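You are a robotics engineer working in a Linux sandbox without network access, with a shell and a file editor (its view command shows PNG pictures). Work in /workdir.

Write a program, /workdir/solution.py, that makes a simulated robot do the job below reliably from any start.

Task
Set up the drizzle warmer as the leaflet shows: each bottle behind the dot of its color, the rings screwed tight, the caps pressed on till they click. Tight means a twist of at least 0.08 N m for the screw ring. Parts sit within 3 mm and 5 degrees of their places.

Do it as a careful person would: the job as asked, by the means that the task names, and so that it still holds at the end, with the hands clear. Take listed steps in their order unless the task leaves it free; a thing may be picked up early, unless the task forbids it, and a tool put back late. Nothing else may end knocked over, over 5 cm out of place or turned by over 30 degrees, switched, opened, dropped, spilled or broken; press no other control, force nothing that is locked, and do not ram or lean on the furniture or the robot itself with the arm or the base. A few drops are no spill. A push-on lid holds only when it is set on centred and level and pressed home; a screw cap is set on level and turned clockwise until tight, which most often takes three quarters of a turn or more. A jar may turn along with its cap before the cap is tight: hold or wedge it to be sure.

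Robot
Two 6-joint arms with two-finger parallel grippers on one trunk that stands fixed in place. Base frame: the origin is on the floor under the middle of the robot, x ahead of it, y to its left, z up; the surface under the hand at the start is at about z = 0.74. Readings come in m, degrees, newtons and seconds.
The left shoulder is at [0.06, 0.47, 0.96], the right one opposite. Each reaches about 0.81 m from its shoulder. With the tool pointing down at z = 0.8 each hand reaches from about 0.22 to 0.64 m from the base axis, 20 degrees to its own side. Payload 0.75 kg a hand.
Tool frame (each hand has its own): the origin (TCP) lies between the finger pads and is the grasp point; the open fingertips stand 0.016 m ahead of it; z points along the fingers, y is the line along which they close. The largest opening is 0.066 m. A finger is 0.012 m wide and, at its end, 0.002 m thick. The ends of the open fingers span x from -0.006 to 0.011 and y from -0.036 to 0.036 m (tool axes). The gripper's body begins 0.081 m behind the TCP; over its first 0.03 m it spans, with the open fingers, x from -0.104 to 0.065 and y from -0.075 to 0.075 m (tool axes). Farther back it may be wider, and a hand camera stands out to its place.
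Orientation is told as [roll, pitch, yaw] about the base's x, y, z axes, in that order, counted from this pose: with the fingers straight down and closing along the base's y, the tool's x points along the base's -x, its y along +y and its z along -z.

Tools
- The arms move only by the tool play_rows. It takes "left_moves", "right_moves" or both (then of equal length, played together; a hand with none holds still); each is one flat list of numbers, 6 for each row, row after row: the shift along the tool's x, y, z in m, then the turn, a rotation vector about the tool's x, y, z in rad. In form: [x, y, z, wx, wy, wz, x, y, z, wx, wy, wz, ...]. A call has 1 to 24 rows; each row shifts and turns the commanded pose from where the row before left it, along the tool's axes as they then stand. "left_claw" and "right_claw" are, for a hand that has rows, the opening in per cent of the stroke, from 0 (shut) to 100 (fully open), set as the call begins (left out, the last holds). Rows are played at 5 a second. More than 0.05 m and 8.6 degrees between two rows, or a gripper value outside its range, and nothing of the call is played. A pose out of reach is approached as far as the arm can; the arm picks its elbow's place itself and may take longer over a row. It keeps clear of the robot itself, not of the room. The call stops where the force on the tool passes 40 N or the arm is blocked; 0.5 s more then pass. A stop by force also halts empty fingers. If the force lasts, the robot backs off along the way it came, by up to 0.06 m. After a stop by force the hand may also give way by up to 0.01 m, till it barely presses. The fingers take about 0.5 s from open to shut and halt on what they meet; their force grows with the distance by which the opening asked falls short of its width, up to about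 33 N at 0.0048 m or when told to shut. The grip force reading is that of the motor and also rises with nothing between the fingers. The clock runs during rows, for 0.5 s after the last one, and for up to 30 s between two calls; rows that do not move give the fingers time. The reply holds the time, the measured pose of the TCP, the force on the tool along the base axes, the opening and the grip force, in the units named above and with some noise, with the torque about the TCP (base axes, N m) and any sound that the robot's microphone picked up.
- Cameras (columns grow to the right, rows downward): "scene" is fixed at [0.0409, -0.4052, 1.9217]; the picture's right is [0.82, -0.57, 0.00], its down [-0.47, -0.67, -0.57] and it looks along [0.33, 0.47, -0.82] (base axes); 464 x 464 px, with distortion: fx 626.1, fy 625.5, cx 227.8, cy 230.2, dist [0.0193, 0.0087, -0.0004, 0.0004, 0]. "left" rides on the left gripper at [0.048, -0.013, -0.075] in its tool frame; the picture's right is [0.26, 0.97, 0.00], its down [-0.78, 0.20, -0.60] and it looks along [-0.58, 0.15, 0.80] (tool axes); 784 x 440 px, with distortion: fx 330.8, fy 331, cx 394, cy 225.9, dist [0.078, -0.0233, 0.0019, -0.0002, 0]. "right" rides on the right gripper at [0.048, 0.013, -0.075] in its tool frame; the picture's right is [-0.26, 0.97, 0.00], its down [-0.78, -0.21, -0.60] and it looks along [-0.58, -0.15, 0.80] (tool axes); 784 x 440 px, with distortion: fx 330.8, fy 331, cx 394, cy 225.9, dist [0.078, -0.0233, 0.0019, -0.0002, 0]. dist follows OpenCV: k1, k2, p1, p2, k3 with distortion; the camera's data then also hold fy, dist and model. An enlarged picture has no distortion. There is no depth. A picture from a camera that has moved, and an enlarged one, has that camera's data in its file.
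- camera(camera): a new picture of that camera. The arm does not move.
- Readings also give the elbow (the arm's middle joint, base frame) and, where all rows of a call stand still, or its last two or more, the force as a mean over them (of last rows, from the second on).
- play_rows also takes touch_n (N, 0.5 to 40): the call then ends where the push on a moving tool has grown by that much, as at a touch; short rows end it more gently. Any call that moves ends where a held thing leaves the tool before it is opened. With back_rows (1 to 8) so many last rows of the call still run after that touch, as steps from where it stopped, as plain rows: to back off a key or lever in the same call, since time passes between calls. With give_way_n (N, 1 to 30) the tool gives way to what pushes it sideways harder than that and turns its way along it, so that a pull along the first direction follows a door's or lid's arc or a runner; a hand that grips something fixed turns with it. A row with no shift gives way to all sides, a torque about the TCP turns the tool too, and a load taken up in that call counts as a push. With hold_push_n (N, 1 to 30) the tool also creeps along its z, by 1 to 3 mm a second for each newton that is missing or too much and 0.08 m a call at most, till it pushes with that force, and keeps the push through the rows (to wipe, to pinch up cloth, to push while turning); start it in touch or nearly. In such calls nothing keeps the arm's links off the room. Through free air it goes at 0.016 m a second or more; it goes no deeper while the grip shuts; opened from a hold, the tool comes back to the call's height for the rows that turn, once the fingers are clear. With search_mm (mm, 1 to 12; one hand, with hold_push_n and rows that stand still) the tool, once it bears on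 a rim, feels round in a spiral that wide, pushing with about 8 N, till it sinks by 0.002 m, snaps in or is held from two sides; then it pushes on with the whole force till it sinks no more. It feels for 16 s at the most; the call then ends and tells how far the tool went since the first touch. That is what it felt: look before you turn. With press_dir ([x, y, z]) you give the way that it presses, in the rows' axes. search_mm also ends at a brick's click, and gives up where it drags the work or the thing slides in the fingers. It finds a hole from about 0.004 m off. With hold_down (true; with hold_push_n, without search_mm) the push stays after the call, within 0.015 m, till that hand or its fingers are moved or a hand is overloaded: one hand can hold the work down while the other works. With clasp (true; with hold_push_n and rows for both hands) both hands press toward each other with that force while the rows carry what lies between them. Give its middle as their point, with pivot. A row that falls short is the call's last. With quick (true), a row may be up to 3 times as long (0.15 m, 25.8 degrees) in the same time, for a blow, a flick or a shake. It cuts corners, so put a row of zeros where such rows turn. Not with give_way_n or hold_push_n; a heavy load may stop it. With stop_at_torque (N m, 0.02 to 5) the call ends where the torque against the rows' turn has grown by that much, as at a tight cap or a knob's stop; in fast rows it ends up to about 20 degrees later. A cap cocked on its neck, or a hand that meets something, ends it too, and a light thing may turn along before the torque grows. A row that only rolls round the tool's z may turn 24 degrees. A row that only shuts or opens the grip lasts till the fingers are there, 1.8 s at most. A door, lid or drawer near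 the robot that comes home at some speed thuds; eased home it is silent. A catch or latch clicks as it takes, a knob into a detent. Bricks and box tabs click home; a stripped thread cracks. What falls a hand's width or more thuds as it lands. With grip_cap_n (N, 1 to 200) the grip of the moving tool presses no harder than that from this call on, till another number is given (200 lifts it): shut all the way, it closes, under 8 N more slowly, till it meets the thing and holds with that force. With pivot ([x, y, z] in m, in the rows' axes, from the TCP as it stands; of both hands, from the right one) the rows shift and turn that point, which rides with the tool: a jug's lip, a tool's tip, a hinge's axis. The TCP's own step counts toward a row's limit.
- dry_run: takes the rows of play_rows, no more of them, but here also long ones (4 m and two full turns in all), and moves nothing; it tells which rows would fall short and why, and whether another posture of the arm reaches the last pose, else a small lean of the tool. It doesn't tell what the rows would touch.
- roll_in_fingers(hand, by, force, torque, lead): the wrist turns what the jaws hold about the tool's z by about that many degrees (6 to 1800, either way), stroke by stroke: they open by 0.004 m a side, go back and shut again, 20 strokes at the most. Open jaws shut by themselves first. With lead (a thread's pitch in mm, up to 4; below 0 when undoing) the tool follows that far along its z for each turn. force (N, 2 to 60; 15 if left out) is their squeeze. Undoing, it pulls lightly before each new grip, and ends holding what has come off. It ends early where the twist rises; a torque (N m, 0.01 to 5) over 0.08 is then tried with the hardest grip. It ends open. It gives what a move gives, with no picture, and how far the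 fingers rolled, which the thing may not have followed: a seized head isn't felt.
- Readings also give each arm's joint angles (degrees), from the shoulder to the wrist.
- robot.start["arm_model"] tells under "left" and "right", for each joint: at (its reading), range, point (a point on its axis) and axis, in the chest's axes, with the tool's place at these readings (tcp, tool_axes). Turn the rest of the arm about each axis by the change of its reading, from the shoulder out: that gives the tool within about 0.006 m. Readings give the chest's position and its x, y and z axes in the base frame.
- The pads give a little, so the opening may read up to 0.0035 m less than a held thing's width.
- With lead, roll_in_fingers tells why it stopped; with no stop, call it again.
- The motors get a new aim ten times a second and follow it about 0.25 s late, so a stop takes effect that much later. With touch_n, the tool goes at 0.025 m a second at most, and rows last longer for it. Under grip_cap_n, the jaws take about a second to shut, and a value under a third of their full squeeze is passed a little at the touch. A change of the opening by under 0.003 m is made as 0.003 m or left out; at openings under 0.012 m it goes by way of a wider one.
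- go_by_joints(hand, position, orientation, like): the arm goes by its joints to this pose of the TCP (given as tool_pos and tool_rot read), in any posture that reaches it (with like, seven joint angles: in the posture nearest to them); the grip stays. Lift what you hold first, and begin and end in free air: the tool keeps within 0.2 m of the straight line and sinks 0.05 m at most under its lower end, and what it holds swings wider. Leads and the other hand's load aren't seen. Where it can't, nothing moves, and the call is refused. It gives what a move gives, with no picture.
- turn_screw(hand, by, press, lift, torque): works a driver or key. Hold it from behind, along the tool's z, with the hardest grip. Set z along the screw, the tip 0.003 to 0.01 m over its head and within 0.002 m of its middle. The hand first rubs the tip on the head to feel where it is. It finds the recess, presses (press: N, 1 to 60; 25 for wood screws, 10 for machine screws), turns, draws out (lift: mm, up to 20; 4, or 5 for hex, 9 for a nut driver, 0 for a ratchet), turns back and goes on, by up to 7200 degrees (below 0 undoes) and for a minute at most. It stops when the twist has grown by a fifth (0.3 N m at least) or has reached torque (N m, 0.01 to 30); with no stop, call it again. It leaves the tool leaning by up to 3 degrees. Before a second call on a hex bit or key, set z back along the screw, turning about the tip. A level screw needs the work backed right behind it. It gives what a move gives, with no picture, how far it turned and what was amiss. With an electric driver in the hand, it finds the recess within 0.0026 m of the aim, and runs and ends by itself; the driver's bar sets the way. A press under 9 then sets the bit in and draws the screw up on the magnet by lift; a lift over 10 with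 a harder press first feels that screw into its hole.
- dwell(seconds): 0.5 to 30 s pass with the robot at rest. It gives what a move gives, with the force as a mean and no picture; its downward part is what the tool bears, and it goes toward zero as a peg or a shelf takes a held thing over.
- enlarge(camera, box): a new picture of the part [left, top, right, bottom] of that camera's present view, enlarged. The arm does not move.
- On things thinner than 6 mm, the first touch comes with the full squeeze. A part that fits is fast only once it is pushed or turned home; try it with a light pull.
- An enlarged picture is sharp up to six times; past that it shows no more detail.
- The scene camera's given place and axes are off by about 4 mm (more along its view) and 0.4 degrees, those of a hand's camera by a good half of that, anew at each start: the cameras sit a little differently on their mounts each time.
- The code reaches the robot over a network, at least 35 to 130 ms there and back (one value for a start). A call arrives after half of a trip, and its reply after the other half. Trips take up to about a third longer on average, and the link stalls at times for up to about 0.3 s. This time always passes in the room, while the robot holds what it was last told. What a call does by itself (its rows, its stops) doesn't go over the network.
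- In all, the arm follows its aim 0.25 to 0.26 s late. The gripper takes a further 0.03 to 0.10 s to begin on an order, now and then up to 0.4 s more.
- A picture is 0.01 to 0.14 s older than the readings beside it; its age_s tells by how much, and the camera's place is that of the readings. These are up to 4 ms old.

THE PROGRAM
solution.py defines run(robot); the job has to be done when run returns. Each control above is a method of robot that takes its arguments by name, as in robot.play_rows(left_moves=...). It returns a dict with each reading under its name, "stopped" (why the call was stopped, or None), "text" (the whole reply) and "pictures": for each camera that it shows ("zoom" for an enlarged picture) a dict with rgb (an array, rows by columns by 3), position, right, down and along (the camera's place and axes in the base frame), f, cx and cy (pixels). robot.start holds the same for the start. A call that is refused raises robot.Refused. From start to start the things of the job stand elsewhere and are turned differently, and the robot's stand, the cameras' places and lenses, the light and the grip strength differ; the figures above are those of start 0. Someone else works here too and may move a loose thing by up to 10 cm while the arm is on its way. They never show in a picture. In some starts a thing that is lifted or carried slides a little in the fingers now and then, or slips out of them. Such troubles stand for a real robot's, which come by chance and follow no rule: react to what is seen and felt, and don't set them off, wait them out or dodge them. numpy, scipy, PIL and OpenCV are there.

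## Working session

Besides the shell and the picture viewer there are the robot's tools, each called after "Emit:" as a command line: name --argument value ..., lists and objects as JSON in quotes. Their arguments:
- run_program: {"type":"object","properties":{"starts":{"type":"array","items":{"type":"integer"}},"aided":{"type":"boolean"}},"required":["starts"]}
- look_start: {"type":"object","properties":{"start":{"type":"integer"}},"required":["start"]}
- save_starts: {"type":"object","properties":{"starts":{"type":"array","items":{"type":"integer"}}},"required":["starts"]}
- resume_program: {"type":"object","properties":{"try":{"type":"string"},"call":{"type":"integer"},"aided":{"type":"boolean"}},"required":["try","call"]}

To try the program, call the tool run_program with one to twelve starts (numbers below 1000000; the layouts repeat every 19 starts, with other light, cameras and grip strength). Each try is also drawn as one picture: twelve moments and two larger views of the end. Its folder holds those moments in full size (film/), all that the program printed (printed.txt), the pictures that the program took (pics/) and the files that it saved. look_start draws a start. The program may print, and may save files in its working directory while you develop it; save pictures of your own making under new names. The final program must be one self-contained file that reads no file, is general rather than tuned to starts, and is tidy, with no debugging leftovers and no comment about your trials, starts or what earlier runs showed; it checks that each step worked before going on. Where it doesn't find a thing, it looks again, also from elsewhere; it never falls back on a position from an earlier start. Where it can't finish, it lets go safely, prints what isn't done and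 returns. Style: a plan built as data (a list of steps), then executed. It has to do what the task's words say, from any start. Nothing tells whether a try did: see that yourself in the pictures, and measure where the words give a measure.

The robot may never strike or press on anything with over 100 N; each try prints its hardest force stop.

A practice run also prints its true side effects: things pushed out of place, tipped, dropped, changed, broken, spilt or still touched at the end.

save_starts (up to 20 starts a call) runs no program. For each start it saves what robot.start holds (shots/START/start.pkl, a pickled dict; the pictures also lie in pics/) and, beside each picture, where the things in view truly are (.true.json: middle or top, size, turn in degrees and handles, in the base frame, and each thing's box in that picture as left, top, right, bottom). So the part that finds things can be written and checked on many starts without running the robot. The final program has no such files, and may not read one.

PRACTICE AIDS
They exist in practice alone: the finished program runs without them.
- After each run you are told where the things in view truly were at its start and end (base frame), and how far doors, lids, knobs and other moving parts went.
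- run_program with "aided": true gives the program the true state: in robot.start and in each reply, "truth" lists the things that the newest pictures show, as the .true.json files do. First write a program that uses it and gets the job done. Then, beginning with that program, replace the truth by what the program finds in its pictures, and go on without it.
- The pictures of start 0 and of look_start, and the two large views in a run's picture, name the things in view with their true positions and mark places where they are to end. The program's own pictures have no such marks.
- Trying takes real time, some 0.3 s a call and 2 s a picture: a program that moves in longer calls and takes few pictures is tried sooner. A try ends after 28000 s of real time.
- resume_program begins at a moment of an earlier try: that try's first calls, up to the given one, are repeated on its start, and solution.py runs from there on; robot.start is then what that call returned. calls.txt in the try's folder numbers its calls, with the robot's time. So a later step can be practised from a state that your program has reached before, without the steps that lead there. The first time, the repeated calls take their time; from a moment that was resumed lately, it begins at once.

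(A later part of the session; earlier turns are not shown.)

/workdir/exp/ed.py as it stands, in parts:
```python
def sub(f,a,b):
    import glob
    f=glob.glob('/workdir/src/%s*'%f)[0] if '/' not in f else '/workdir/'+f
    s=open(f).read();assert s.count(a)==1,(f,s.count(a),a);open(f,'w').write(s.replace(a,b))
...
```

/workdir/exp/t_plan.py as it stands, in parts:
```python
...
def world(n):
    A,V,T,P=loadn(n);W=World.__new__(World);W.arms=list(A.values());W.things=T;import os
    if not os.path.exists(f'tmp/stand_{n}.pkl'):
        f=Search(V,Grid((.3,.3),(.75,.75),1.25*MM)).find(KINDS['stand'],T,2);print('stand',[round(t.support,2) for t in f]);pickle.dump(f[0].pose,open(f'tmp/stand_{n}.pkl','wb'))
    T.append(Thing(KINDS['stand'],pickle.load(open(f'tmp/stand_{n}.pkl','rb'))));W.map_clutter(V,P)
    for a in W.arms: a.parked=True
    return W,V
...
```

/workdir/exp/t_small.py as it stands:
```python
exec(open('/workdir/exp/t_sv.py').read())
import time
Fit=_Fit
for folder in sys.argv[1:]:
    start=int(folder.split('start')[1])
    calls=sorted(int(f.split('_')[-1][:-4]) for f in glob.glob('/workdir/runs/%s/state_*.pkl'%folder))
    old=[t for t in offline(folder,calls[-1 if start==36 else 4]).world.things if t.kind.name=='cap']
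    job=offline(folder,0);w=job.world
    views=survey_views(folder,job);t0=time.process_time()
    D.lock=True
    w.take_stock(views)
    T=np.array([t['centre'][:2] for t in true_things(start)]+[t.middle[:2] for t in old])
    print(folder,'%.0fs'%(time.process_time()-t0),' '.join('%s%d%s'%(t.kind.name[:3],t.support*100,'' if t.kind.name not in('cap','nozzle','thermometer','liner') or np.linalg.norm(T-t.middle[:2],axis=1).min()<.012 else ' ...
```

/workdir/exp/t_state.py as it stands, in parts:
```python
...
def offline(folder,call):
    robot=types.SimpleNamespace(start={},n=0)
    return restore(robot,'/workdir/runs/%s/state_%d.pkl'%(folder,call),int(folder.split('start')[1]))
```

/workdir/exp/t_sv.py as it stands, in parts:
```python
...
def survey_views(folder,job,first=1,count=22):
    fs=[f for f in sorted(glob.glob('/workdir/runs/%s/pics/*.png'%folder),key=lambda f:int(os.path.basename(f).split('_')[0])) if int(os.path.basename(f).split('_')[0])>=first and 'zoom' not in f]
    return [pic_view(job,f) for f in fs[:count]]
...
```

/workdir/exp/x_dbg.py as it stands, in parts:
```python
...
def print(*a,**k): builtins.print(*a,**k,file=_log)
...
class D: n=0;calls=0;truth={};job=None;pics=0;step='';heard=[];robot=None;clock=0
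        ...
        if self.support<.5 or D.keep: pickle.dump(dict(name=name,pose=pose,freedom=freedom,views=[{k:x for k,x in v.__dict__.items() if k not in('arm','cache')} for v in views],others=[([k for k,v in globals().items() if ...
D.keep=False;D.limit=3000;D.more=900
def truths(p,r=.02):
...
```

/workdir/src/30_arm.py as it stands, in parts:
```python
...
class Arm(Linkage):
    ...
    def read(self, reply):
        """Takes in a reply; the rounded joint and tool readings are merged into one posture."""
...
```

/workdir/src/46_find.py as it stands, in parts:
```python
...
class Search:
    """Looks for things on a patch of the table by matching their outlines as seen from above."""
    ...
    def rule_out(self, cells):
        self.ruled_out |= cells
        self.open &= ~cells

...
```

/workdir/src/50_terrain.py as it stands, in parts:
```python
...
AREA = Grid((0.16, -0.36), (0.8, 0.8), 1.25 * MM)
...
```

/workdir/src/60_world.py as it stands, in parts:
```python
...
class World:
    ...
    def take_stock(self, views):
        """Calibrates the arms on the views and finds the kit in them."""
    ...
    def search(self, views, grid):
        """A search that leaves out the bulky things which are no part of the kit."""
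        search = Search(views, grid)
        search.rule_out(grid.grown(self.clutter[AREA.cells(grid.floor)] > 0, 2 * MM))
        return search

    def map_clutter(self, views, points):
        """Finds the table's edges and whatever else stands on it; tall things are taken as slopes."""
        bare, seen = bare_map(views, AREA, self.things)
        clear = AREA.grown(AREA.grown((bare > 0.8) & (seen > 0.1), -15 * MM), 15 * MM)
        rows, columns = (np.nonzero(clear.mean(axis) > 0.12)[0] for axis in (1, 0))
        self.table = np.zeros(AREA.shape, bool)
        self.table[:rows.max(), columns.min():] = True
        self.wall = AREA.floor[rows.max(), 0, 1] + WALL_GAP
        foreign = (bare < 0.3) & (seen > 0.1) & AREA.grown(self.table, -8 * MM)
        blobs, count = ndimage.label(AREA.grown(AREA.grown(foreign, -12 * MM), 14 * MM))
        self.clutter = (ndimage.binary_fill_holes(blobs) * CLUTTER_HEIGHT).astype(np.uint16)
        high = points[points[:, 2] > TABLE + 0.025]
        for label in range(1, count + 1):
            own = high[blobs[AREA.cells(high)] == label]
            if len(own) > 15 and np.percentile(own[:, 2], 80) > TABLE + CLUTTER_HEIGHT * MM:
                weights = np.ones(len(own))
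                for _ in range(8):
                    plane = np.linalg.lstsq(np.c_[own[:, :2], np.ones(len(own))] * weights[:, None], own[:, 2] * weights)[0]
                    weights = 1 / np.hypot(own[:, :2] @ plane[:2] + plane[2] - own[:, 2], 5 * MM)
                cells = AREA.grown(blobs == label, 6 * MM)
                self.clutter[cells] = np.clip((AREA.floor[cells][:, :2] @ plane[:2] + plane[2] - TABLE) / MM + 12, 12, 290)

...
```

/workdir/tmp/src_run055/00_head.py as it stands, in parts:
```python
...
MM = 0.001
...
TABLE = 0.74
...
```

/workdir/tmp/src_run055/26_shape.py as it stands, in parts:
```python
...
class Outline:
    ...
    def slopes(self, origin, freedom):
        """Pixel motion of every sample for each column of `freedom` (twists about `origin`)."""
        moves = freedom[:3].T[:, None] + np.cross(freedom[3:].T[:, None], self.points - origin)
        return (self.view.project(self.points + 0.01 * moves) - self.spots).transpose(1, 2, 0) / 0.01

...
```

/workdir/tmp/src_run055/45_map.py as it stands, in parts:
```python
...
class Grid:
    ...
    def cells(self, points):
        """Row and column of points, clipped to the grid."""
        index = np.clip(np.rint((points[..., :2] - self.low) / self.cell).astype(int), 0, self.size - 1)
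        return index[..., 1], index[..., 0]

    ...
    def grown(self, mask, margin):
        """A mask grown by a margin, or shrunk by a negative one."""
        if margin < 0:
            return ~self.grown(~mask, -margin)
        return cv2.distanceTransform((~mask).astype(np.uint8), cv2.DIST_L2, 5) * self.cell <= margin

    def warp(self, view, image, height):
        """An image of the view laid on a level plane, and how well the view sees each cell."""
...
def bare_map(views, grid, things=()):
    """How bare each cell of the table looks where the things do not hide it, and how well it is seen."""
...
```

```bash
cd /workdir && cat src/70_job.py src/90_run.py
```

```text
# ---------------------------------------------------------------------------------------------
# The steps of the job
# ---------------------------------------------------------------------------------------------

SEATS = {"cover": [(0, COVER_SEAT)], "bottle": [(x, BOTTLE_SEAT) for x in SLOT_X],
         "cap": [(x, BOTTLE_SEAT + CAP_SEAT) for x in SLOT_X], "ring": [(x, BOTTLE_SEAT + RING_SEAT) for x in SLOT_X]}
LINER_TOP, NECK_TOP, NOZZLE_TOP = LINER_SEAT + 46 * MM, BOTTLE.height, NOZZLE_SEAT + NOZZLE.height
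PROBE_MOUTH = flat(PROBE_HOLE[0] * MM, PROBE_HOLE[1] * MM, WARMER_TOP)
NECK, SPOUT = Shape(*BOTTLE.lofts[1:]), Shape(*NOZZLE.lofts[1:])
MOUTH = Shape(Loft([(20, 8), (50, 8)], at=PROBE_HOLE), WARMER.lofts[2])
# Where to aim, in mm along and across the hand, when an insertion has missed.
FEELING_ROUND = [(0, 0), (0, 0), (1.2, 0), (-1.2, 0), (0, 1.2)]
PECKS = [[(0, 0), (2.5, 0), (-2.5, 0)], [(0, 2.2), (0, -2.2), (0, 0)], [(5, 0), (-5, 0), (2.5, 2.5)],
         [(-2.5, -2.5), (2.5, -2.5), (-2.5, 2.5)]]
# How far a boxy part is pushed into its first corner (mm, along and across), try by try.
CORNER_PUSHES = [(1.2, 2), (2.2, 2.5), (1.2, 2), (0.4, 3), (3, 2)]
BOTTLE_PUSHES = [(1.5, 1.5), (1.5, 1.5), (2.5, 2.5), (0.7, 0.7)]
RING_GRIP, SNUG, TIGHT = 17, 0.066, 0.11
SWING_STEP, SLOW_STEP, BOTTLE_PLAY = np.array([5, 3, 7]) * DEG
LOOSE_TURNING, FULL_TURNING, MOST_TURNING = np.array([850, 1150, 2000]) * DEG


def raised(pose, height):
    return pose @ frame(Z * height)


def hover(world, arm, pose):
    """Holds the part above a pose, so that the camera sees past it to what lies there."""
    tool = arm.load.tool_for(pose)
    step = -tool[:3, :3] @ [18 * MM, 0, 30 * MM]
    world.travel(arm, shifted(tool, np.r_[step[:2], max(step[2], 28 * MM)]))


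def tip_in(arm, rim, half, tilts, way, push, deep, end):
    """Brings a boxy part into (way 1) or over (way -1) a rim: one corner first, then the rest.

    `rim` is the part's pose with its foot level with the rim; the other arguments are in mm and degrees.
    """
    load, sides = arm.load, np.sign((arm.shoulder - rim[:3, 3]) @ rim[:3, :2])
    corner = np.r_[sides * half, 0] * MM
    pitch, roll = rim[:3, 1] * sides[0] * tilts[0] * DEG, -rim[:3, 0] * sides[1] * tilts[1] * DEG

    def tool(spin, toward_corner, height):
        step = np.r_[sides * way * toward_corner, height] * MM
        return load.tool_for(shifted(swung(rim, apply(rim, corner), spin), rim[:3, :3] @ step))

    top = tool(pitch + roll, -3, 16)
    arm.settle(tool(pitch + roll, -3, 3), top, apply(load.hold, corner), MM)
    arm.drop(tool(pitch + roll, -3, -deep), top)
    arm.through([tool(spin, np.array(push), -deep) for spin in (pitch + roll, roll, np.zeros(3))])
    arm.through([tool(np.zeros(3), 0, -end)], 4 * MM)


def set_on(arm, pose, deep, aim):
    """Lowers a round part onto a pose, off it by `aim`, and `deep` beyond it."""
    forward = -unit(arm.here[:3, 0] * [1, 1, 0])
    goal = shifted(arm.load.tool_for(pose), np.dot(aim, [forward, np.cross(Z, forward)]) * MM)
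    top = shifted(goal, Z * 14 * MM)
    arm.settle(shifted(goal, Z * 3 * MM), top, arm.load.hold[:3, 3])
    arm.drop(shifted(goal, -Z * deep), top)


def press_home(arm, goal):
    """Presses straight down, harder and harder; returns whether a click was heard."""
    for _ in range(13):
        miss = difference(goal, arm.here)
        free = arm.play([nudged(arm.aim, np.r_[0.7 * miss[:2], -3 * MM, 0.5 * miss[3:]])])
        clicked = any("heard" in line and ("snap" in line or "click" in line) for line in arm.reply["text"].splitlines())
        if clicked or not free or miss[2] > 4 * MM:
            break
    return clicked


def sunk(turned):
    """How far a ring has gone down its thread after being turned that far."""
    return np.minimum(turned / FULL_TURNING, 1) * (RING_START - RING_SEAT)


def short_of(arm, seat):
    """How far the held part is above its seat."""
    return arm.load.thing.pose[2, 3] - seat[2, 3]


def seated(arm, seat, slack=2.5 * MM):
    """Whether the held part has come down to its seat without giving way between the fingers."""
    if short_of(arm, seat) < slack:
        with contextlib.suppress(Setback):
            check_hold(arm)
    thing = arm.load.thing
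    return short_of(arm, seat) < slack and lean_of(thing.pose) < min((slack + MM) / thing.kind.shape.radius, 6 * DEG)


def check_seat(thing, fit):
    """Counts a part as loose again unless the fit shows it upright on its seat."""
    shape = thing.kind.shape
    rise = apply(fit.pose - thing.pose, shape.surface[:, [0]] * X)[:, 2]
    thing.lost = fit.support < SEEN * thing.kind.sure
    if thing.lost or abs(rise).max() > (4 if shape.long else 3) * MM or lean_of(fit.pose) > 5 * DEG:
        thing.pose, thing.placed, thing.lost = fit.pose, False, thing.lost or shape.long
        raise Setback(f"the {thing.kind.name} does not sit as it should")


class Job:
    def __init__(self, robot):
        self.world = World(robot)
        self.stacks = [{} for _ in SLOT_X]
        self.turned = [0.0 for _ in SLOT_X]

    def one(self, name):
        thing = self.world.all(name)[0]
        if thing.lost:
            self.world.find_again(thing)
        return thing

    def loose(self, name):
        return [thing for thing in self.world.all(name) if not thing.placed]

    def solids(self, but=()):
        """What may hide some of the warmer and its contents."""
        held = [arm.load.thing for arm in self.world.arms if arm.load]
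        return [thing.solid for thing in self.world.things
                if (thing.placed and thing.kind.name != "liner" or thing in held) and thing not in but]

    def finish(self, arm, seat, slot=None):
        """Lets go of a part that has reached its seat."""
        thing = arm.load.thing
        let_go(arm)
        thing.pose, thing.placed = seat, True
        if slot is not None:
            self.stacks[slot][thing.kind.name] = thing
        return thing

    # -- looking

    def survey(self):
        world = self.world
        views = world.photograph()
        world.take_stock(views)
        for kind in KINDS.values():
            world.things += [Thing(kind, flat(0.4, 0.2, TABLE), 0) for _ in range(kind.count - len(world.all(kind.name)))]
        world.things = [thing for thing in world.things if len(thing.kind.holds) or thing.kind.name == "warmer"
                        or thing.support > thing.kind.sure]
        for thing in sorted(world.things, key=lambda thing: -thing.support):
            if thing.support < thing.kind.sure or thing.kind.name == "cap" and lean_of(thing.pose) > 45 * DEG:
                world.find_again(thing)
        world.match_colours(views)

    def sight(self, thing, view):
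        """Fits the warmer or its cover to a view; returns whether it is where it was."""
        fit = Fit(thing.kind.shape, thing.pose, [view], on_table(thing, 1.5), self.solids([thing]))
        if fit.support > 0.8 * thing.kind.sure:
            self.world.relocate(thing, fit.pose)
        return fit.support > 0.8 * thing.kind.sure

    def sight_from_beside(self, arm, name, pose, offset):
        """Holds the part beside the pose that it is to come to, and looks at it and at what it goes onto."""
        world, thing = self.world, self.one(name)
        hiders = self.solids([thing, arm.load.thing])
        for goal in world.stand_offs(arm, pose, offset, thing, hiders)[:5:2]:
            world.travel(arm, goal)
            view = arm.look()
            check_hold(arm, view if arm.load.thing.kind.shape.long else None)
            if self.sight(thing, view):
                return thing.pose
        self.one("warmer").lost = True
        raise Setback(f"the {name} is not where it was")

    def sight_top(self, slot, view):
        """Finds the top of a bottle, or of the nozzle on it, and returns the bottle's pose."""
        stack = self.stacks[slot]
        own = stack.get("nozzle", stack["bottle"])
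        shape = SPOUT if "ring" in stack else NOZZLE if "nozzle" in stack else NECK
        fit = Fit(shape, own.pose, [view], freedoms((1.5, 1.5, 0.2)), self.solids([own, stack["bottle"]]))
        if fit.support < SEEN * own.kind.sure:
            self.one("warmer").lost = True
            raise Setback(f"the top of bottle {slot + 1} is not where it was")
        step = (fit.pose - own.pose)[:3, 3] * [1, 1, 0]
        for thing in stack.values():
            thing.pose = shifted(thing.pose, step)
        return stack["bottle"].pose

    def aim_at_top(self, arm, slot, level):
        """Looks at the held part and the bottle's top in one picture; returns the bottle's pose."""
        over = raised(self.stacks[slot]["bottle"].pose, level)
        hover(self.world, arm, over)
        view = arm.look(np.vstack([arm.load.thing.points, over[:3, 3] - Z * 15 * MM]), 16 * MM)
        check_hold(arm, view)
        return self.sight_top(slot, view)

    def look_over(self, slot):
        """Looks at a bottle from three sides; returns the fit of every part of its stack, and its yaw."""
        world, stack = self.world, self.stacks[slot]
        bottle, solids = stack["bottle"], self.solids(stack.values()) + [self.one("warmer").solid]
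        views = world.examine(apply(bottle.pose, Z * (RING_SEAT + 8 * MM)), 0.04, 3, world.arms[:1])
        fits = {}
        for name, thing in stack.items():
            freedom = freedoms((1.5, 1.5, 1), (0.5, 0.5, 4)) if thing is bottle else freedoms((1.5, 1.5, 3), (2, 2, 0))
            others = solids + [other.solid for other in stack.values() if other is not thing]
            fits[name] = Fit(thing.kind.shape, thing.pose, views, freedom, others)
            if thing is bottle:
                singles = [Fit(BOTTLE, fits[name].pose, [view], freedoms((0.6, 0.6, 0.6), (0, 0, 3)), others) for view in views]
        yaws = [wrap(yaw_of(fit.pose) - yaw_of(self.one("cover").pose), np.pi / 2) for fit in (fits["bottle"], *singles)]
        return fits, float(np.median(yaws))

    # -- liner, cover and bottles

    def aim_at_warmer(self, arm, level):
        """Looks at the held part and the warmer from beside it, then brings the part over it."""
        warmer = self.sight_from_beside(arm, "warmer", raised(self.one("warmer").pose, level), np.array([-0.11, 0, 0.08]))
        self.world.travel(arm, shifted(arm.load.tool_for(raised(warmer, level)), Z * 0.035))
        return warmer

    def leave_in_well(self, arm, seat):
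        """Lets go of the liner or the cover and looks whether it has stayed level on its seat."""
        thing = self.finish(arm, seat)
        freedom = freedoms((1, 1, 2), (0.5, 1.5, 0.3), seat[:3, :3])
        check_seat(thing, Fit(thing.kind.shape, seat, [arm.look()], freedom))

    def put_liner(self):
        world = self.world
        above_seat = raised(self.one("warmer").pose, LINER_SEAT + 12 * MM)
        arm = bring(world, world.all("liner"), above_seat, 0.04, world.all("warmer"))
        for push in CORNER_PUSHES:
            warmer = self.aim_at_warmer(arm, WARMER_TOP)
            rim, seat = raised(warmer, WARMER_TOP), raised(warmer, LINER_SEAT)
            tip_in(arm, rim, (115, 25), (2.5, 10), 1, push, 5, 12)
            tips = apply(arm.load.tool_for(seat), [FINGERTIP + side * Y * STROKE / 2 for side in (1, -1)])
            early = max(TABLE + WARMER_TOP + 2 * MM - tips[:, 2].min(), 0)
            if short_of(arm, rim) < -4 * MM:
                arm.lower(arm.load.tool_for(raised(seat, early or -2 * MM)), arm.load.hold[:3, 3], 6 * MM, 8 * MM)
            if seated(arm, seat, early + 2.5 * MM):
                self.leave_in_well(arm, seat)
                return
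            arm.lift(0.05)
        raise Setback("the liner does not go into the well")

    def put_cover(self):
        world = self.world
        arm = bring(world, world.all("cover"), raised(self.one("warmer").pose, COVER_SEAT), 0.03, world.all("liner"))
        for push in CORNER_PUSHES:
            warmer = self.aim_at_warmer(arm, LINER_TOP)
            seat = raised(warmer, COVER_SEAT)
            tip_in(arm, raised(warmer, LINER_TOP), (116, 26), (2, 9), -1, push, 5, 7)
            arm.lower(arm.load.tool_for(raised(seat, -4 * MM)), arm.load.hold[:3, 3], 6 * MM, 8 * MM)
            if seated(arm, seat, 2 * MM):
                self.leave_in_well(arm, seat)
                return
            arm.lift(0.03)
        raise Setback("the cover does not go onto the liner")

    def bottle_seat(self, slot):
        return self.one("cover").pose @ flat(SLOT_X[slot] * MM, 0, BOTTLE_SEAT - COVER_SEAT)

    def clear_parts(self, *coming):
        """Brings forward the small parts that could not be reached once the `coming` ones are in place."""
        world, warmer = self.world, self.one("warmer").pose
        later = [Thing(KINDS[name], warmer @ flat(x * MM, 0, level)) for name in coming for x, level in SEATS[name]]
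        world.find_lost()
        for name in ("nozzle", "ring", "cap", "thermometer"):
            for thing in self.loose(name):
                move = world.clearing_move(thing, later)
                if move and np.isfinite(move.cost):
                    take(world, move)
                    set_down(world, move.arm)

    def put_bottle(self, slot):
        world = self.world
        self.one("warmer")
        bottles = [bottle for bottle in world.all("bottle") if bottle.slot == slot]
        arm = bring(world, bottles, self.bottle_seat(slot), 0.06)
        depth = COVER_SEAT + COVER.height - BOTTLE_SEAT
        for push in BOTTLE_PUSHES:
            self.sight_from_beside(arm, "cover", raised(self.bottle_seat(slot), depth), Z * 0.03)
            seat = self.bottle_seat(slot)
            world.travel(arm, arm.load.tool_for(raised(seat, depth + 0.028)))
            tip_in(arm, raised(seat, depth), (18, 18), (7, 7), 1, push, 4, 12)
            if short_of(arm, seat) < depth - 7 * MM:
                arm.lower(arm.load.tool_for(raised(seat, 4 * MM)), arm.load.hold[:3, 3], 14 * MM, 10 * MM)
            arm.lower(arm.load.tool_for(raised(seat, -2 * MM)), arm.load.hold[:3, 3], 6 * MM, 6 * MM)
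            if short_of(arm, seat) < 2.5 * MM:
                self.finish(arm, seat, slot)
                return
            arm.lift(0.03)
        raise Setback(f"bottle {slot + 1} does not go into its hole")

    # -- nozzles, rings and caps

    def bring_to_bottle(self, name, slot, level):
        """Takes up a loose part for a bottle; one that sits badly on that bottle comes first."""
        self.one("warmer")
        stack = self.stacks[slot]
        parts = [stack.pop(name)] if name in stack else self.loose(name)
        return bring(self.world, parts, raised(stack["bottle"].pose, level), 0.045, list(stack.values()))

    def put_nozzle(self, slot):
        arm = self.bring_to_bottle("nozzle", slot, NOZZLE_SEAT)
        for aim in FEELING_ROUND:
            bottle = self.aim_at_top(arm, slot, NECK_TOP)
            seat = raised(bottle, NOZZLE_SEAT)
            set_on(arm, raised(bottle, NECK_TOP), 7 * MM, aim)
            if short_of(arm, seat) < 4.5 * MM:
                arm.slide(-Z * 4 * MM)
            if seated(arm, seat, 4 * MM):
                check_seat(self.finish(arm, seat, slot), self.look_over(slot)[0]["nozzle"])
                return
            arm.lift(0.02)
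        raise Setback(f"no nozzle goes onto bottle {slot + 1}")

    def put_ring(self, slot):
        stack, back = self.stacks[slot], BOTTLE_PLAY
        if "ring" not in stack:
            self.lay_ring(slot)
        for _ in range(3):
            self.screw_ring(slot, back)
            fits, yaw = self.look_over(slot)
            if fits["ring"].pose[2, 3] > stack["ring"].pose[2, 3] + 2.2 * MM:
                raise Setback(f"the ring of bottle {slot + 1} has stuck on its way down")
            if abs(yaw) < 3.5 * DEG:
                return
            back = np.clip(back - 0.8 * yaw, 0.4 * BOTTLE_PLAY, 1.6 * BOTTLE_PLAY)
        print(f"Bottle {slot + 1} may not stand quite square in its hole.")

    def lay_ring(self, slot):
        arm = self.bring_to_bottle("ring", slot, RING_START)
        for aim in FEELING_ROUND:
            bottle = self.aim_at_top(arm, slot, NOZZLE_TOP)
            seat = raised(bottle, RING_START)
            set_on(arm, raised(bottle, NOZZLE_TOP), 28 * MM, aim)
            arm.lower(arm.load.tool_for(raised(seat, -2 * MM)), arm.load.hold[:3, 3], 4 * MM, 3 * MM)
            if short_of(arm, seat) < 2.5 * MM:
                self.finish(arm, seat, slot)
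                return
            arm.lift(0.045)
        raise Setback(f"no ring goes onto bottle {slot + 1}")

    def swing(self, slot):
        """Tool poses round a bottle's ring, in clockwise order, at the least pitch that leaves room to turn."""
        arm, stack = self.world.arms[0], self.stacks[slot]
        centre = apply(stack["bottle"].pose, Z * (RING_START + RING.height / 2))
        terrain = self.world.terrain(list(stack.values()))
        yaws = heading(centre - arm.shoulder) - np.arange(-30, 31) * SWING_STEP
        options = []
        for pitch in np.arange(0, 46, PITCH_STEP) * DEG:
            poses = np.array([hand_pose(centre, yaw, pitch) for yaw in yaws])
            poses = poses @ frame(-(FINGERTIP - 4 * MM * Z) if pitch else -(FINGERTIP - 5 * MM * Z) * Z)
            runs, _ = ndimage.label(pose_costs(arm, poses, opening_for(2 * RING.radius), terrain, Z * 0.02) < 6 + 3 * pitch)
            if runs.any():
                longest = poses[runs == np.bincount(runs[runs > 0]).argmax()]
                options.append((min(len(longest), 24) - pitch / DEG / 3, longest))
        if not options:
            raise Setback(f"the hand cannot turn round bottle {slot + 1}")
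        return max(options, key=lambda option: option[0])[1]

    def reach_ring(self, slot):
        """Brings the open fingers down round a ring; returns the swing that begins there."""
        arm, stack = self.world.arms[0], self.stacks[slot]
        arm.grip(opening_for(2 * RING.radius))
        self.one("warmer")
        poses = self.swing(slot)
        self.world.travel(arm, shifted(poses[0], Z * 0.07))
        before = stack["bottle"].pose
        step = (self.sight_top(slot, arm.look(stack["nozzle"].points, 14 * MM)) - before)[:3, 3]
        first = shifted(poses[0], step - Z * sunk(self.turned[slot]))
        arm.settle(first, shifted(first, Z * 0.02), FINGERTIP, 0.8 * MM)
        arm.rest()
        return [shifted(pose, step) for pose in poses]

    def turn_through(self, poses, step=ROW_SPIN, **options):
        """Turns the hand round a ring; returns False if the turn was cut short."""
        arm = self.world.arms[0]
        if poses[0][2, 2] < -0.999:
            arm.spin(sum(wrap(yaw_of(a) - yaw_of(b)) for a, b in zip([arm.here, *poses], poses)), step, **options)
        else:
            arm.follow([arm.readings_for(pose) for pose in poses], **options)
        return not arm.reply["stopped"]

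    def turn_by(self, slot, angle, **options):
        """Turns the hand slowly about a bottle's axis."""
        arm, axis = self.world.arms[0], self.stacks[slot]["bottle"].middle
        shares = np.linspace(0, 1, int(abs(angle) / SLOW_STEP) + 2)[1:]
        return self.turn_through([swung(arm.here, axis, Z * angle * share) for share in shares], SLOW_STEP, **options)

    def hold_ring(self, slot):
        arm = self.world.arms[0]
        arm.grip(0, RING_GRIP * np.clip(1 + (self.turned[slot] - FULL_TURNING) / (2 * np.pi), 1, 2), rows=6)
        if abs(arm.opening - 2 * RING.radius) > 4 * MM:
            raise Setback(f"the fingers did not close on the ring of bottle {slot + 1}")

    def release_ring(self):
        self.world.arms[0].grip(opening_for(2 * RING.radius), rows=2)

    def stroke(self, slot, poses, idle, proving):
        """Turns the held ring through some poses; returns False as soon as it resists."""
        arm = self.world.arms[0]
        for first in range(0, len(poses), 14):
            late = self.turned[slot] + first * SWING_STEP > LOOSE_TURNING
            free = self.turn_through(poses[first:first + 14], SLOW_STEP if late or proving else 15 * DEG,
                                     stop_at_torque=SNUG if late and not proving else TIGHT)
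            if not free or arm.twist > idle + TIGHT:
                arm.rest()
                return False
        return True

    def screw_ring(self, slot, back):
        """Turns a ring until it resists two strokes running; the bottle, dragged along, is then turned back."""
        arm, stack = self.world.arms[0], self.stacks[slot]
        poses = self.reach_ring(slot)
        self.turn_by(slot, -SWING_STEP)
        idle, resisted, most = arm.twist, False, self.turned[slot] + MOST_TURNING
        while self.turned[slot] < most:
            depths = sunk(self.turned[slot] + np.arange(len(poses)) * SWING_STEP)
            path = [shifted(pose, -Z * depth) for pose, depth in zip(poses, depths)]
            for tolerance in (0.8 * MM, 1.5 * MM):
                if norm(arm.miss(path[1], FINGERTIP)) > tolerance:
                    arm.slide(0.7 * arm.miss(path[1], FINGERTIP))
            self.hold_ring(slot)
            if not resisted:
                arm.slide(-Z * (depths[-1] - depths[0]), [1])
            free = self.stroke(slot, path[2:10] if resisted else path[2:], idle, resisted)
            reached = int(np.argmin([abs(wrap(yaw_of(pose) - yaw_of(arm.here))) for pose in poses]))
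            self.release_ring()
            if resisted and not free:
                self.hold_ring(slot)
                self.turn_by(slot, back)
                self.release_ring()
                arm.lift(0.065)
                stack["ring"].pose = raised(stack["bottle"].pose, RING_SEAT)
                return
            self.turn_through([shifted(pose, -Z * depths[reached]) for pose in poses[max(reached, 2):0:-1]])
            self.turned[slot] += max((reached - 1) * SWING_STEP, 20 * DEG)
            resisted = not free
        raise Setback(f"the ring of bottle {slot + 1} does not come tight")

    def put_cap(self, slot):
        """The click tells that a cap is on. Without one it is pushed from above, and its height is measured."""
        stack = self.stacks[slot]
        if "cap" not in stack and self.lay_cap(slot):
            return
        cap = stack["cap"]
        for pushed in (False, True):
            fit = self.look_over(slot)[0]["cap"]
            if fit.support < SEEN * cap.kind.sure:
                del stack["cap"]
                check_seat(cap, fit)
            if pushed and fit.pose[2, 3] < cap.pose[2, 3] + 1.2 * MM or self.push_cap(slot, fit.pose):
                return
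        raise Setback(f"the cap of bottle {slot + 1} does not click")

    def lay_cap(self, slot):
        """Sets a cap on a nozzle and presses it down; returns whether it has clicked."""
        arm = self.bring_to_bottle("cap", slot, CAP_SEAT)
        for aim in FEELING_ROUND:
            bottle = self.aim_at_top(arm, slot, NOZZLE_TOP)
            seat = raised(bottle, CAP_SEAT)
            set_on(arm, raised(bottle, NOZZLE_TOP), 5 * MM, aim)
            if short_of(arm, raised(bottle, NOZZLE_TOP)) < -2 * MM:
                clicked = press_home(arm, arm.load.tool_for(seat))
                self.finish(arm, seat, slot)
                return clicked
            arm.lift(0.02)
        raise Setback(f"no cap goes onto bottle {slot + 1}")

    def push_cap(self, slot, pose):
        """Pushes on a cap with the shut fingers; returns whether it has clicked."""
        arm, poses = self.world.arms[0], self.swing(slot)
        goal = poses[len(poses) // 2]
        goal = shifted(goal, apply(pose, Z * CAP.height) - apply(goal, FINGERTIP))
        top = shifted(goal, Z * 15 * MM)
        self.world.travel(arm, shifted(goal, Z * 30 * MM))
        arm.grip(0, rows=3)
        arm.settle(shifted(goal, Z * 5 * MM), top, FINGERTIP, MM)
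        arm.drop(goal, top)
        clicked = press_home(arm, goal)
        arm.rest()
        arm.lift(30 * MM)
        return clicked

    # -- thermometer

    def aim_at_hole(self, arm):
        """Looks at the held thermometer and at its hole; returns the pose of the hole's mouth."""
        warmer = self.sight_from_beside(arm, "warmer", self.one("warmer").pose @ PROBE_MOUTH, Z * 0.02)
        view = arm.look((warmer @ PROBE_MOUTH)[:3, 3], 20 * MM)
        fit = Fit(MOUTH, warmer, [view], freedoms((1, 1, 0.2)), self.solids())
        mouth = (fit.pose if fit.support > 0.6 else warmer) @ PROBE_MOUTH
        self.world.travel(arm, arm.load.tool_for(raised(mouth, 0.02)))
        return mouth

    def put_thermometer(self):
        """Where the hand has no room to take it all the way down, the stem slides the last bit by itself."""
        world, depth, probes = self.world, WARMER_TOP - PROBE_SEAT, self.world.all("thermometer")
        for early in np.array([0, 8, 16]) * MM:
            goal = raised(self.one("warmer").pose @ PROBE_MOUTH, early - depth)
            if Choices(world.arms, probes[0].kind, goal, world.terrain(probes), 0.045 - early).cost.min() < 8:
                break
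        arm = bring(world, probes, goal, 0.045 - early)
        for aims in PECKS:
            mouth = self.aim_at_hole(arm)
            seat = raised(mouth, -depth)
            for aim in aims:
                set_on(arm, mouth, 6 * MM, aim)
                if short_of(arm, mouth) < -2.2 * MM:
                    arm.lower(arm.load.tool_for(raised(seat, early or -3 * MM)), arm.load.hold[:3, 3], 6 * MM, 6 * MM)
                    break
                arm.lift(0.012)
            if seated(arm, seat, early + 2.5 * MM):
                probe = self.finish(arm, seat)
                views = world.examine(probe.middle + Z * 0.02, 0.04)
                check_seat(probe, Fit(PROBE, seat, views, freedoms((1, 1, 3), (2, 2, 0)), self.solids([probe])))
                return
            arm.lift(0.02 - short_of(arm, mouth))
        raise Setback("the thermometer does not go into its hole")
# ---------------------------------------------------------------------------------------------
# The plan, in the leaflet's order
# ---------------------------------------------------------------------------------------------

Step = collections.namedtuple("Step", "title action arguments", defaults=[()])
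SLOTS = range(len(SLOT_X))
PLAN = [
    Step("look over the table", Job.survey),
    Step("parts behind the warmer to the front", Job.clear_parts, ("cover",)),
    Step("liner into the well", Job.put_liner),
    Step("cover onto the liner", Job.put_cover),
    Step("parts behind the bottles to the front", Job.clear_parts, ("bottle", "ring", "cap")),
    *[Step(f"bottle behind dot {slot + 1}", Job.put_bottle, (slot,)) for slot in SLOTS],
    *[Step(f"nozzle onto bottle {slot + 1}", Job.put_nozzle, (slot,)) for slot in SLOTS],
    *[Step(f"ring screwed tight on bottle {slot + 1}", Job.put_ring, (slot,)) for slot in SLOTS],
    *[Step(f"cap pressed onto bottle {slot + 1}", Job.put_cap, (slot,)) for slot in SLOTS],
    Step("thermometer into its hole", Job.put_thermometer),
]
ATTEMPTS = 6


def attempt(job, step):
    """Tries a step once; after any mishap the hands are freed for whatever comes next."""
    try:
        step.action(job, *step.arguments)
        return True
    except Exception as mishap:
        print(f"{step.title}: {mishap}")
    for anywhere in (False, False, True, True):
        try:
            free_hands(job.world, anywhere)
            break
        except Exception as mishap:
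            print(f"freeing the hands: {mishap}")
    return False


def work_off(job, plan):
    """Like steps may wait for each other, but the next sort waits for them all. Returns what is undone."""
    undone = list(plan)
    for _, steps in itertools.groupby(plan, key=lambda step: step.action):
        steps = list(steps)
        for step in steps * ATTEMPTS:
            if step in undone and attempt(job, step):
                undone.remove(step)
        if any(step in undone for step in steps):
            break
    return undone


def run(robot):
    job = Job(robot)
    undone = work_off(job, PLAN)
    for arm in job.world.arms:
        job.world.park(arm)
    print("Not done: " + "; ".join(step.title for step in undone) if undone else "The warmer is set up.")
```

```bash
cd /workdir && cat exp/t_state.py exp/ed.py build.sh && cat > exp/t_clut.py <<'E'
exec(open('/workdir/exp/t_sv.py').read())
Fit=_Fit
ims=[]
for folder in sys.argv[1:]:
    start=int(folder.split('start')[1])
    calls=sorted(int(f.split('_')[-1][:-4]) for f in glob.glob('/workdir/runs/%s/state_*.pkl'%folder))
    old=[t for t in offline(folder,calls[1]).world.things if t.kind.name in('cap','nozzle','thermometer')]
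    job=offline(folder,0);w=job.world
    views=survey_views(folder,job)
    D.lock=True
    ff=World.find_kinds
    World.find_kinds=lambda s,se,n: ff(s,se,n) if 'warmer' in n else None
    w.take_stock(views)
    World.find_kinds=ff
    tot=0;ws=1e-6
    for v in views:
        im,wt=AREA.warp(v,v.rgb.astype(np.float32),TABLE);tot=tot+im*wt[...,None];ws=ws+wt
    im=(tot/ws[...,None]).astype(np.uint8).copy()
    bare,seen=bare_map(views,AREA,w.things)
    b=np.dstack([bare*255]*3).astype(np.uint8).copy()
    cs,_=cv2.findContours((w.clutter>0).astype(np.uint8),cv2.RETR_LIST,cv2.CHAIN_APPROX_NONE)
    for i in(im,b):
        cv2.drawContours(i,cs,-1,(255,0,0),1)
        for t in old:
            r,c=AREA.cells(t.middle);cv2.circle(i,(int(c),int(r)),5,(0,255,0) if t.kind.name=='cap' else (0,0,255),1)
    ims.append(np.hstack([im,b]))
    print(AREA.cell,AREA.shape)
cv2.imwrite('/workdir/tmp/m1.png',np.hstack(ims)[::-1,:,::-1])
E
time python exp/t_clut.py 055_start28 055_start34
```

```text
"""offline job from a saved state"""
import sys,os,types,pickle
os.chdir('/workdir/tmp')
src=''.join(open(f).read() for f in sorted(__import__('glob').glob('/workdir/src/[0-9]*.py')))
exec(src);exec(open('/workdir/exp/x_dbg.py').read());print=builtins.print
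def offline(folder,call):
    robot=types.SimpleNamespace(start={},n=0)
    return restore(robot,'/workdir/runs/%s/state_%d.pkl'%(folder,call),int(folder.split('start')[1]))
def sub(f,a,b):
    import glob
    f=glob.glob('/workdir/src/%s*'%f)[0] if '/' not in f else '/workdir/'+f
    s=open(f).read();assert s.count(a)==1,(f,s.count(a),a);open(f,'w').write(s.replace(a,b))
def cut(f,a,b,new):
    """replace from the start of a up to (not including) b"""
    import glob
    f=glob.glob('/workdir/src/%s*'%f)[0] if '/' not in f else '/workdir/'+f
    s=open(f).read();assert s.count(a)==1,(f,s.count(a),a);i=s.index(a);j=s.index(b,i+1) if b else len(s);open(f,'w').write(s[:i]+new+s[j:])
#!/bin/bash
# build.sh [extra files appended]
cd /workdir; cat src/[0-9]*.py "$@" > solution.py; python -m py_compile solution.py
  stock war86 cov73 lin61 sta89 bot73 bot72 bot65 bot60 rin81 rin80 rin77 rin76 wall 0.659
0.00125 (np.int64(936), np.int64(512))
  stock war86 cov76 lin83 sta94 bot74 bot72 bot66 bot65 rin83 rin82 rin81 rin76 wall 0.649
0.00125 (np.int64(936), np.int64(512))
real	1m19.125s
user	1m37.345s
sys	0m0.964s
```

View /workdir/tmp/m1.png

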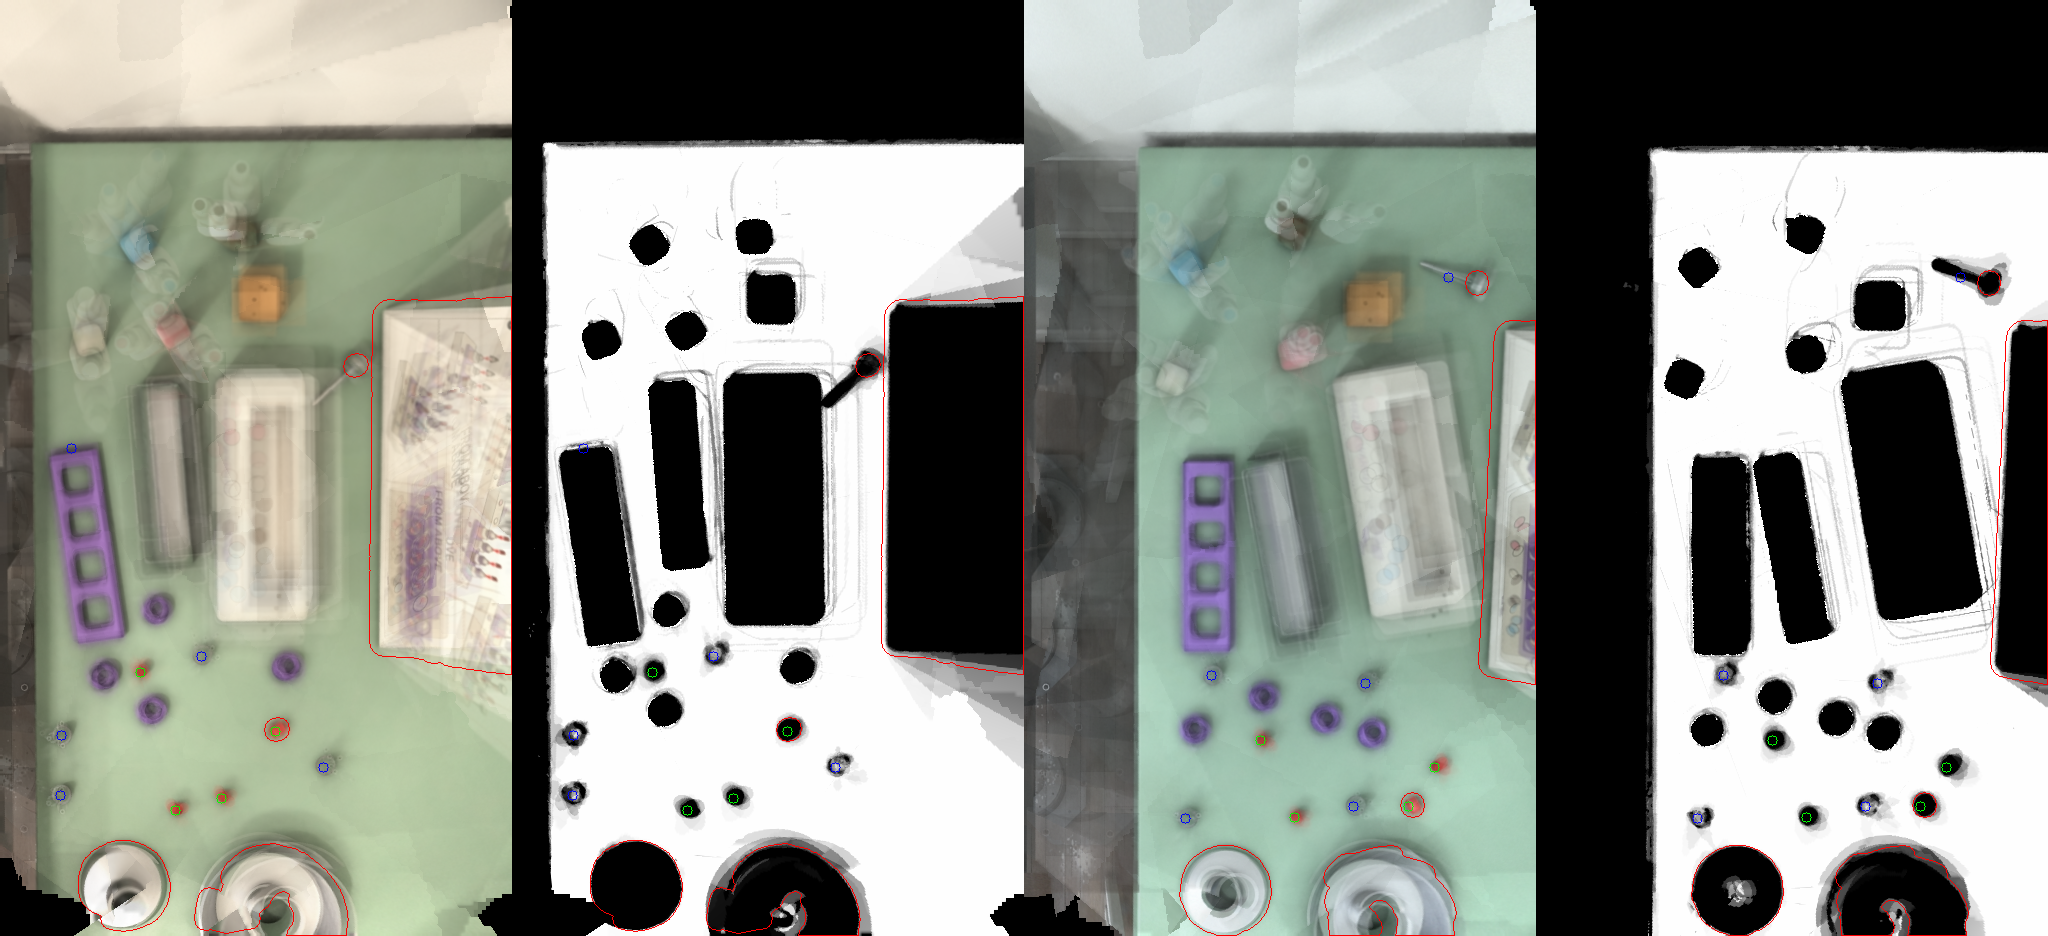

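```bash
cd /workdir && cat > tmp/e2.py <<'E'
exec(open('/workdir/exp/ed.py').read())
sub('60','''        """A search that leaves out the bulky things which are no part of the kit."""
        search = Search(views, grid)
        search.rule_out(grid.grown(self.clutter[AREA.cells(grid.floor)] > 0, 2 * MM))
''','''        """A search that keeps to the table and leaves out the bulky things which are no part of the kit."""
        search, cells = Search(views, grid), AREA.cells(grid.floor)
        search.rule_out(grid.grown((self.clutter[cells] > 0) | ~self.table[cells], 2 * MM))
''')
sub('60','''        """Finds the table's edges and whatever else stands on it; tall things are taken as slopes."""''',
'''        """Finds the table's edges and the bulky things that stand on it; tall ones are taken as slopes."""''')
sub('60','''        foreign = (bare < 0.3) & (seen > 0.1) & AREA.grown(self.table, -8 * MM)
        blobs, count = ndimage.label(AREA.grown(AREA.grown(foreign, -12 * MM), 14 * MM))
''','''        foreign = ndimage.binary_fill_holes((bare < 0.3) & (seen > 0.1) & AREA.grown(self.table, -8 * MM))
        blobs, count = ndimage.label(AREA.grown(AREA.grown(foreign, -19 * MM), 21 * MM))
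''')
E
python tmp/e2.py && grep -n "^AREA" src/* && ls runs | grep 055 && sed -i 's/^    print(folder,/    print(folder,"edge %.3f"%AREA.floor[w.table][:,0].min(),/' exp/t_small.py && (python exp/t_small.py 055_start{20,21,22,23,25,28} > tmp/ts1.txt 2>&1 & python exp/t_small.py 055_start{29,31,32,34,35,36} > tmp/ts2.txt 2>&1; wait; grep -v stock tmp/ts1.txt tmp/ts2.txt)
```

```text
src/50_terrain.py:5:AREA = Grid((0.16, -0.36), (0.8, 0.8), 1.25 * MM)
055_start20
055_start21
055_start22
055_start23
055_start25
055_start28
055_start29
055_start31
055_start32
055_start34
055_start35
055_start36
tmp/ts1.txt:055_start20 edge 0.206 65s war54 cov76 lin54 sta60 bot66 bot66 bot54 bot51 rin65 rin61 rin59 rin51 cap78 cap77 cap76 cap56 the74 noz72 noz71 noz50 noz48
tmp/ts1.txt:055_start21 edge 0.299 58s war91 cov77 lin90 sta94 bot78 bot67 bot67 bot66 rin84 rin82 rin82 rin75 cap78 cap77 cap76 cap72 the78 noz73 noz70 noz67 noz43
tmp/ts1.txt:055_start22 edge 0.203 57s war74 cov71 lin72 sta63 bot68 bot65 bot62 bot59 rin74 rin73 rin73 rin69 cap81 cap79 cap78 cap55 the75 noz85 noz76 noz73 noz73
tmp/ts1.txt:055_start23 edge 0.204 60s war88 cov71 lin69 sta81 bot71 bot69 bot67 bot65 rin85 rin81 rin81 rin79 cap80 cap80 cap79 cap56 the78 noz76 noz74 noz74 noz73
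tmp/ts1.txt:055_start25 edge 0.249 58s war90 cov77 lin92 sta87 bot72 bot71 bot67 bot56 rin87 rin80 rin78 rin76 cap79 cap77 cap77 cap76 the74 noz87 noz82 noz75 noz69
tmp/ts1.txt:055_start28 edge 0.204 58s war86 cov73 lin61 sta89 bot73 bot72 bot65 bot60 rin81 rin80 rin77 rin76 cap78 cap77 cap77 cap71 the59 noz86 noz85 noz84 noz79
tmp/ts2.txt:055_start29 edge 0.204 58s war85 cov80 lin93 sta89 bot70 bot68 bot66 bot66 rin83 rin83 rin81 rin75 cap81 cap79 cap79 cap79 the72 noz82 noz78 noz77 noz75
tmp/ts2.txt:055_start31 edge 0.200 56s war92 cov86 lin94 sta96 bot81 bot78 bot75 bot66 rin84 rin79 rin74 rin73 cap79 cap78 cap77 cap76 the63 noz75 noz72 noz67 noz64
tmp/ts2.txt:055_start32 edge 0.312 59s war88 cov82 lin88 sta93 bot76 bot75 bot74 bot68 rin90 rin84 rin83 rin83 cap82 cap81 cap80 cap80 the80 noz80 noz79 noz77 noz49
tmp/ts2.txt:055_start34 edge 0.307 56s war86 cov76 lin83 sta94 bot74 bot72 bot66 bot65 rin83 rin82 rin81 rin76 cap82 cap81 cap78 cap56 the81 noz79 noz78 noz74 noz73
tmp/ts2.txt:055_start35 edge 0.206 59s war62 cov68 lin55(FALSE 368 243) sta60 bot63 bot60 bot52 bot48 rin61 rin60 rin56 rin45 cap77 cap75 cap70 cap47 the61 noz83 noz76 noz68 noz67
tmp/ts2.txt:055_start36 edge 0.205 57s war85 cov74 lin89 sta86 bot74 bot72 bot72 bot65 rin78 rin78 rin75 rin66 cap78 cap77 cap70 cap48 the81 noz78 noz78 noz76 noz74
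```

```bash
cd /workdir && grep -n "limit" exp/x_dbg.py; sed -i 's/limit=3000/limit=4000/' exp/x_dbg.py; grep -h stock runs/055_start{20,35}/log.txt; ./build.sh exp/x_dbg.py && rm -rf tmp/src_run059 && cp -r src tmp/src_run059; df -h /workdir | tail -1; du -sh runs; cat exp/sum.sh
```

```text
25:D.keep=False;D.limit=3000;D.more=900
100:            if s.n>D.limit: raise Limit('call limit')
131:        D.robot=Counter(robot);D.robot.n=call;D.limit=call+D.more;t=time.time()
  stock war56 cov74 lin54 sta58 bot66 bot65 bot53 bot51 rin69 rin69 rin60 rin54 cap78 cap78 cap76 cap56 the68 noz71 noz70 noz46 noz43 wall 0.653
  stock war71 cov71 lin59 sta63 bot66 bot66 bot57 bot51 rin68 rin65 rin64 rin59 cap80 cap76 cap71 cap45 the68 noz84 noz76 noz74 noz45 wall 0.754
  stock war67 cov72 lin59 sta60 bot66 bot61 bot59 bot49 rin72 rin70 rin67 rin63 cap80 cap77 cap72 cap48 the70 noz82 noz78 noz74 noz43 wall 0.755
/dev/vda        252G  7.4G   74G  10% /
5.8G	runs
#!/bin/bash
# sum.sh RUN : setbacks and oddities per start
for d in $(ls -d /workdir/runs/$1_start* | sort -V); do f=$d/log.txt; [ -f $f ] || f=$d/printed.txt
echo "# ${d##*/}: $(grep -v '^ \|^==\|^Not done' $f | cut -c1-110 | sed 's/^[a-z0-9 -]*: //' | uniq -c | sed 's/^ *1 //; s/^ *//' | tr '\n' ';' | cut -c1-${2:-600})"; done
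```

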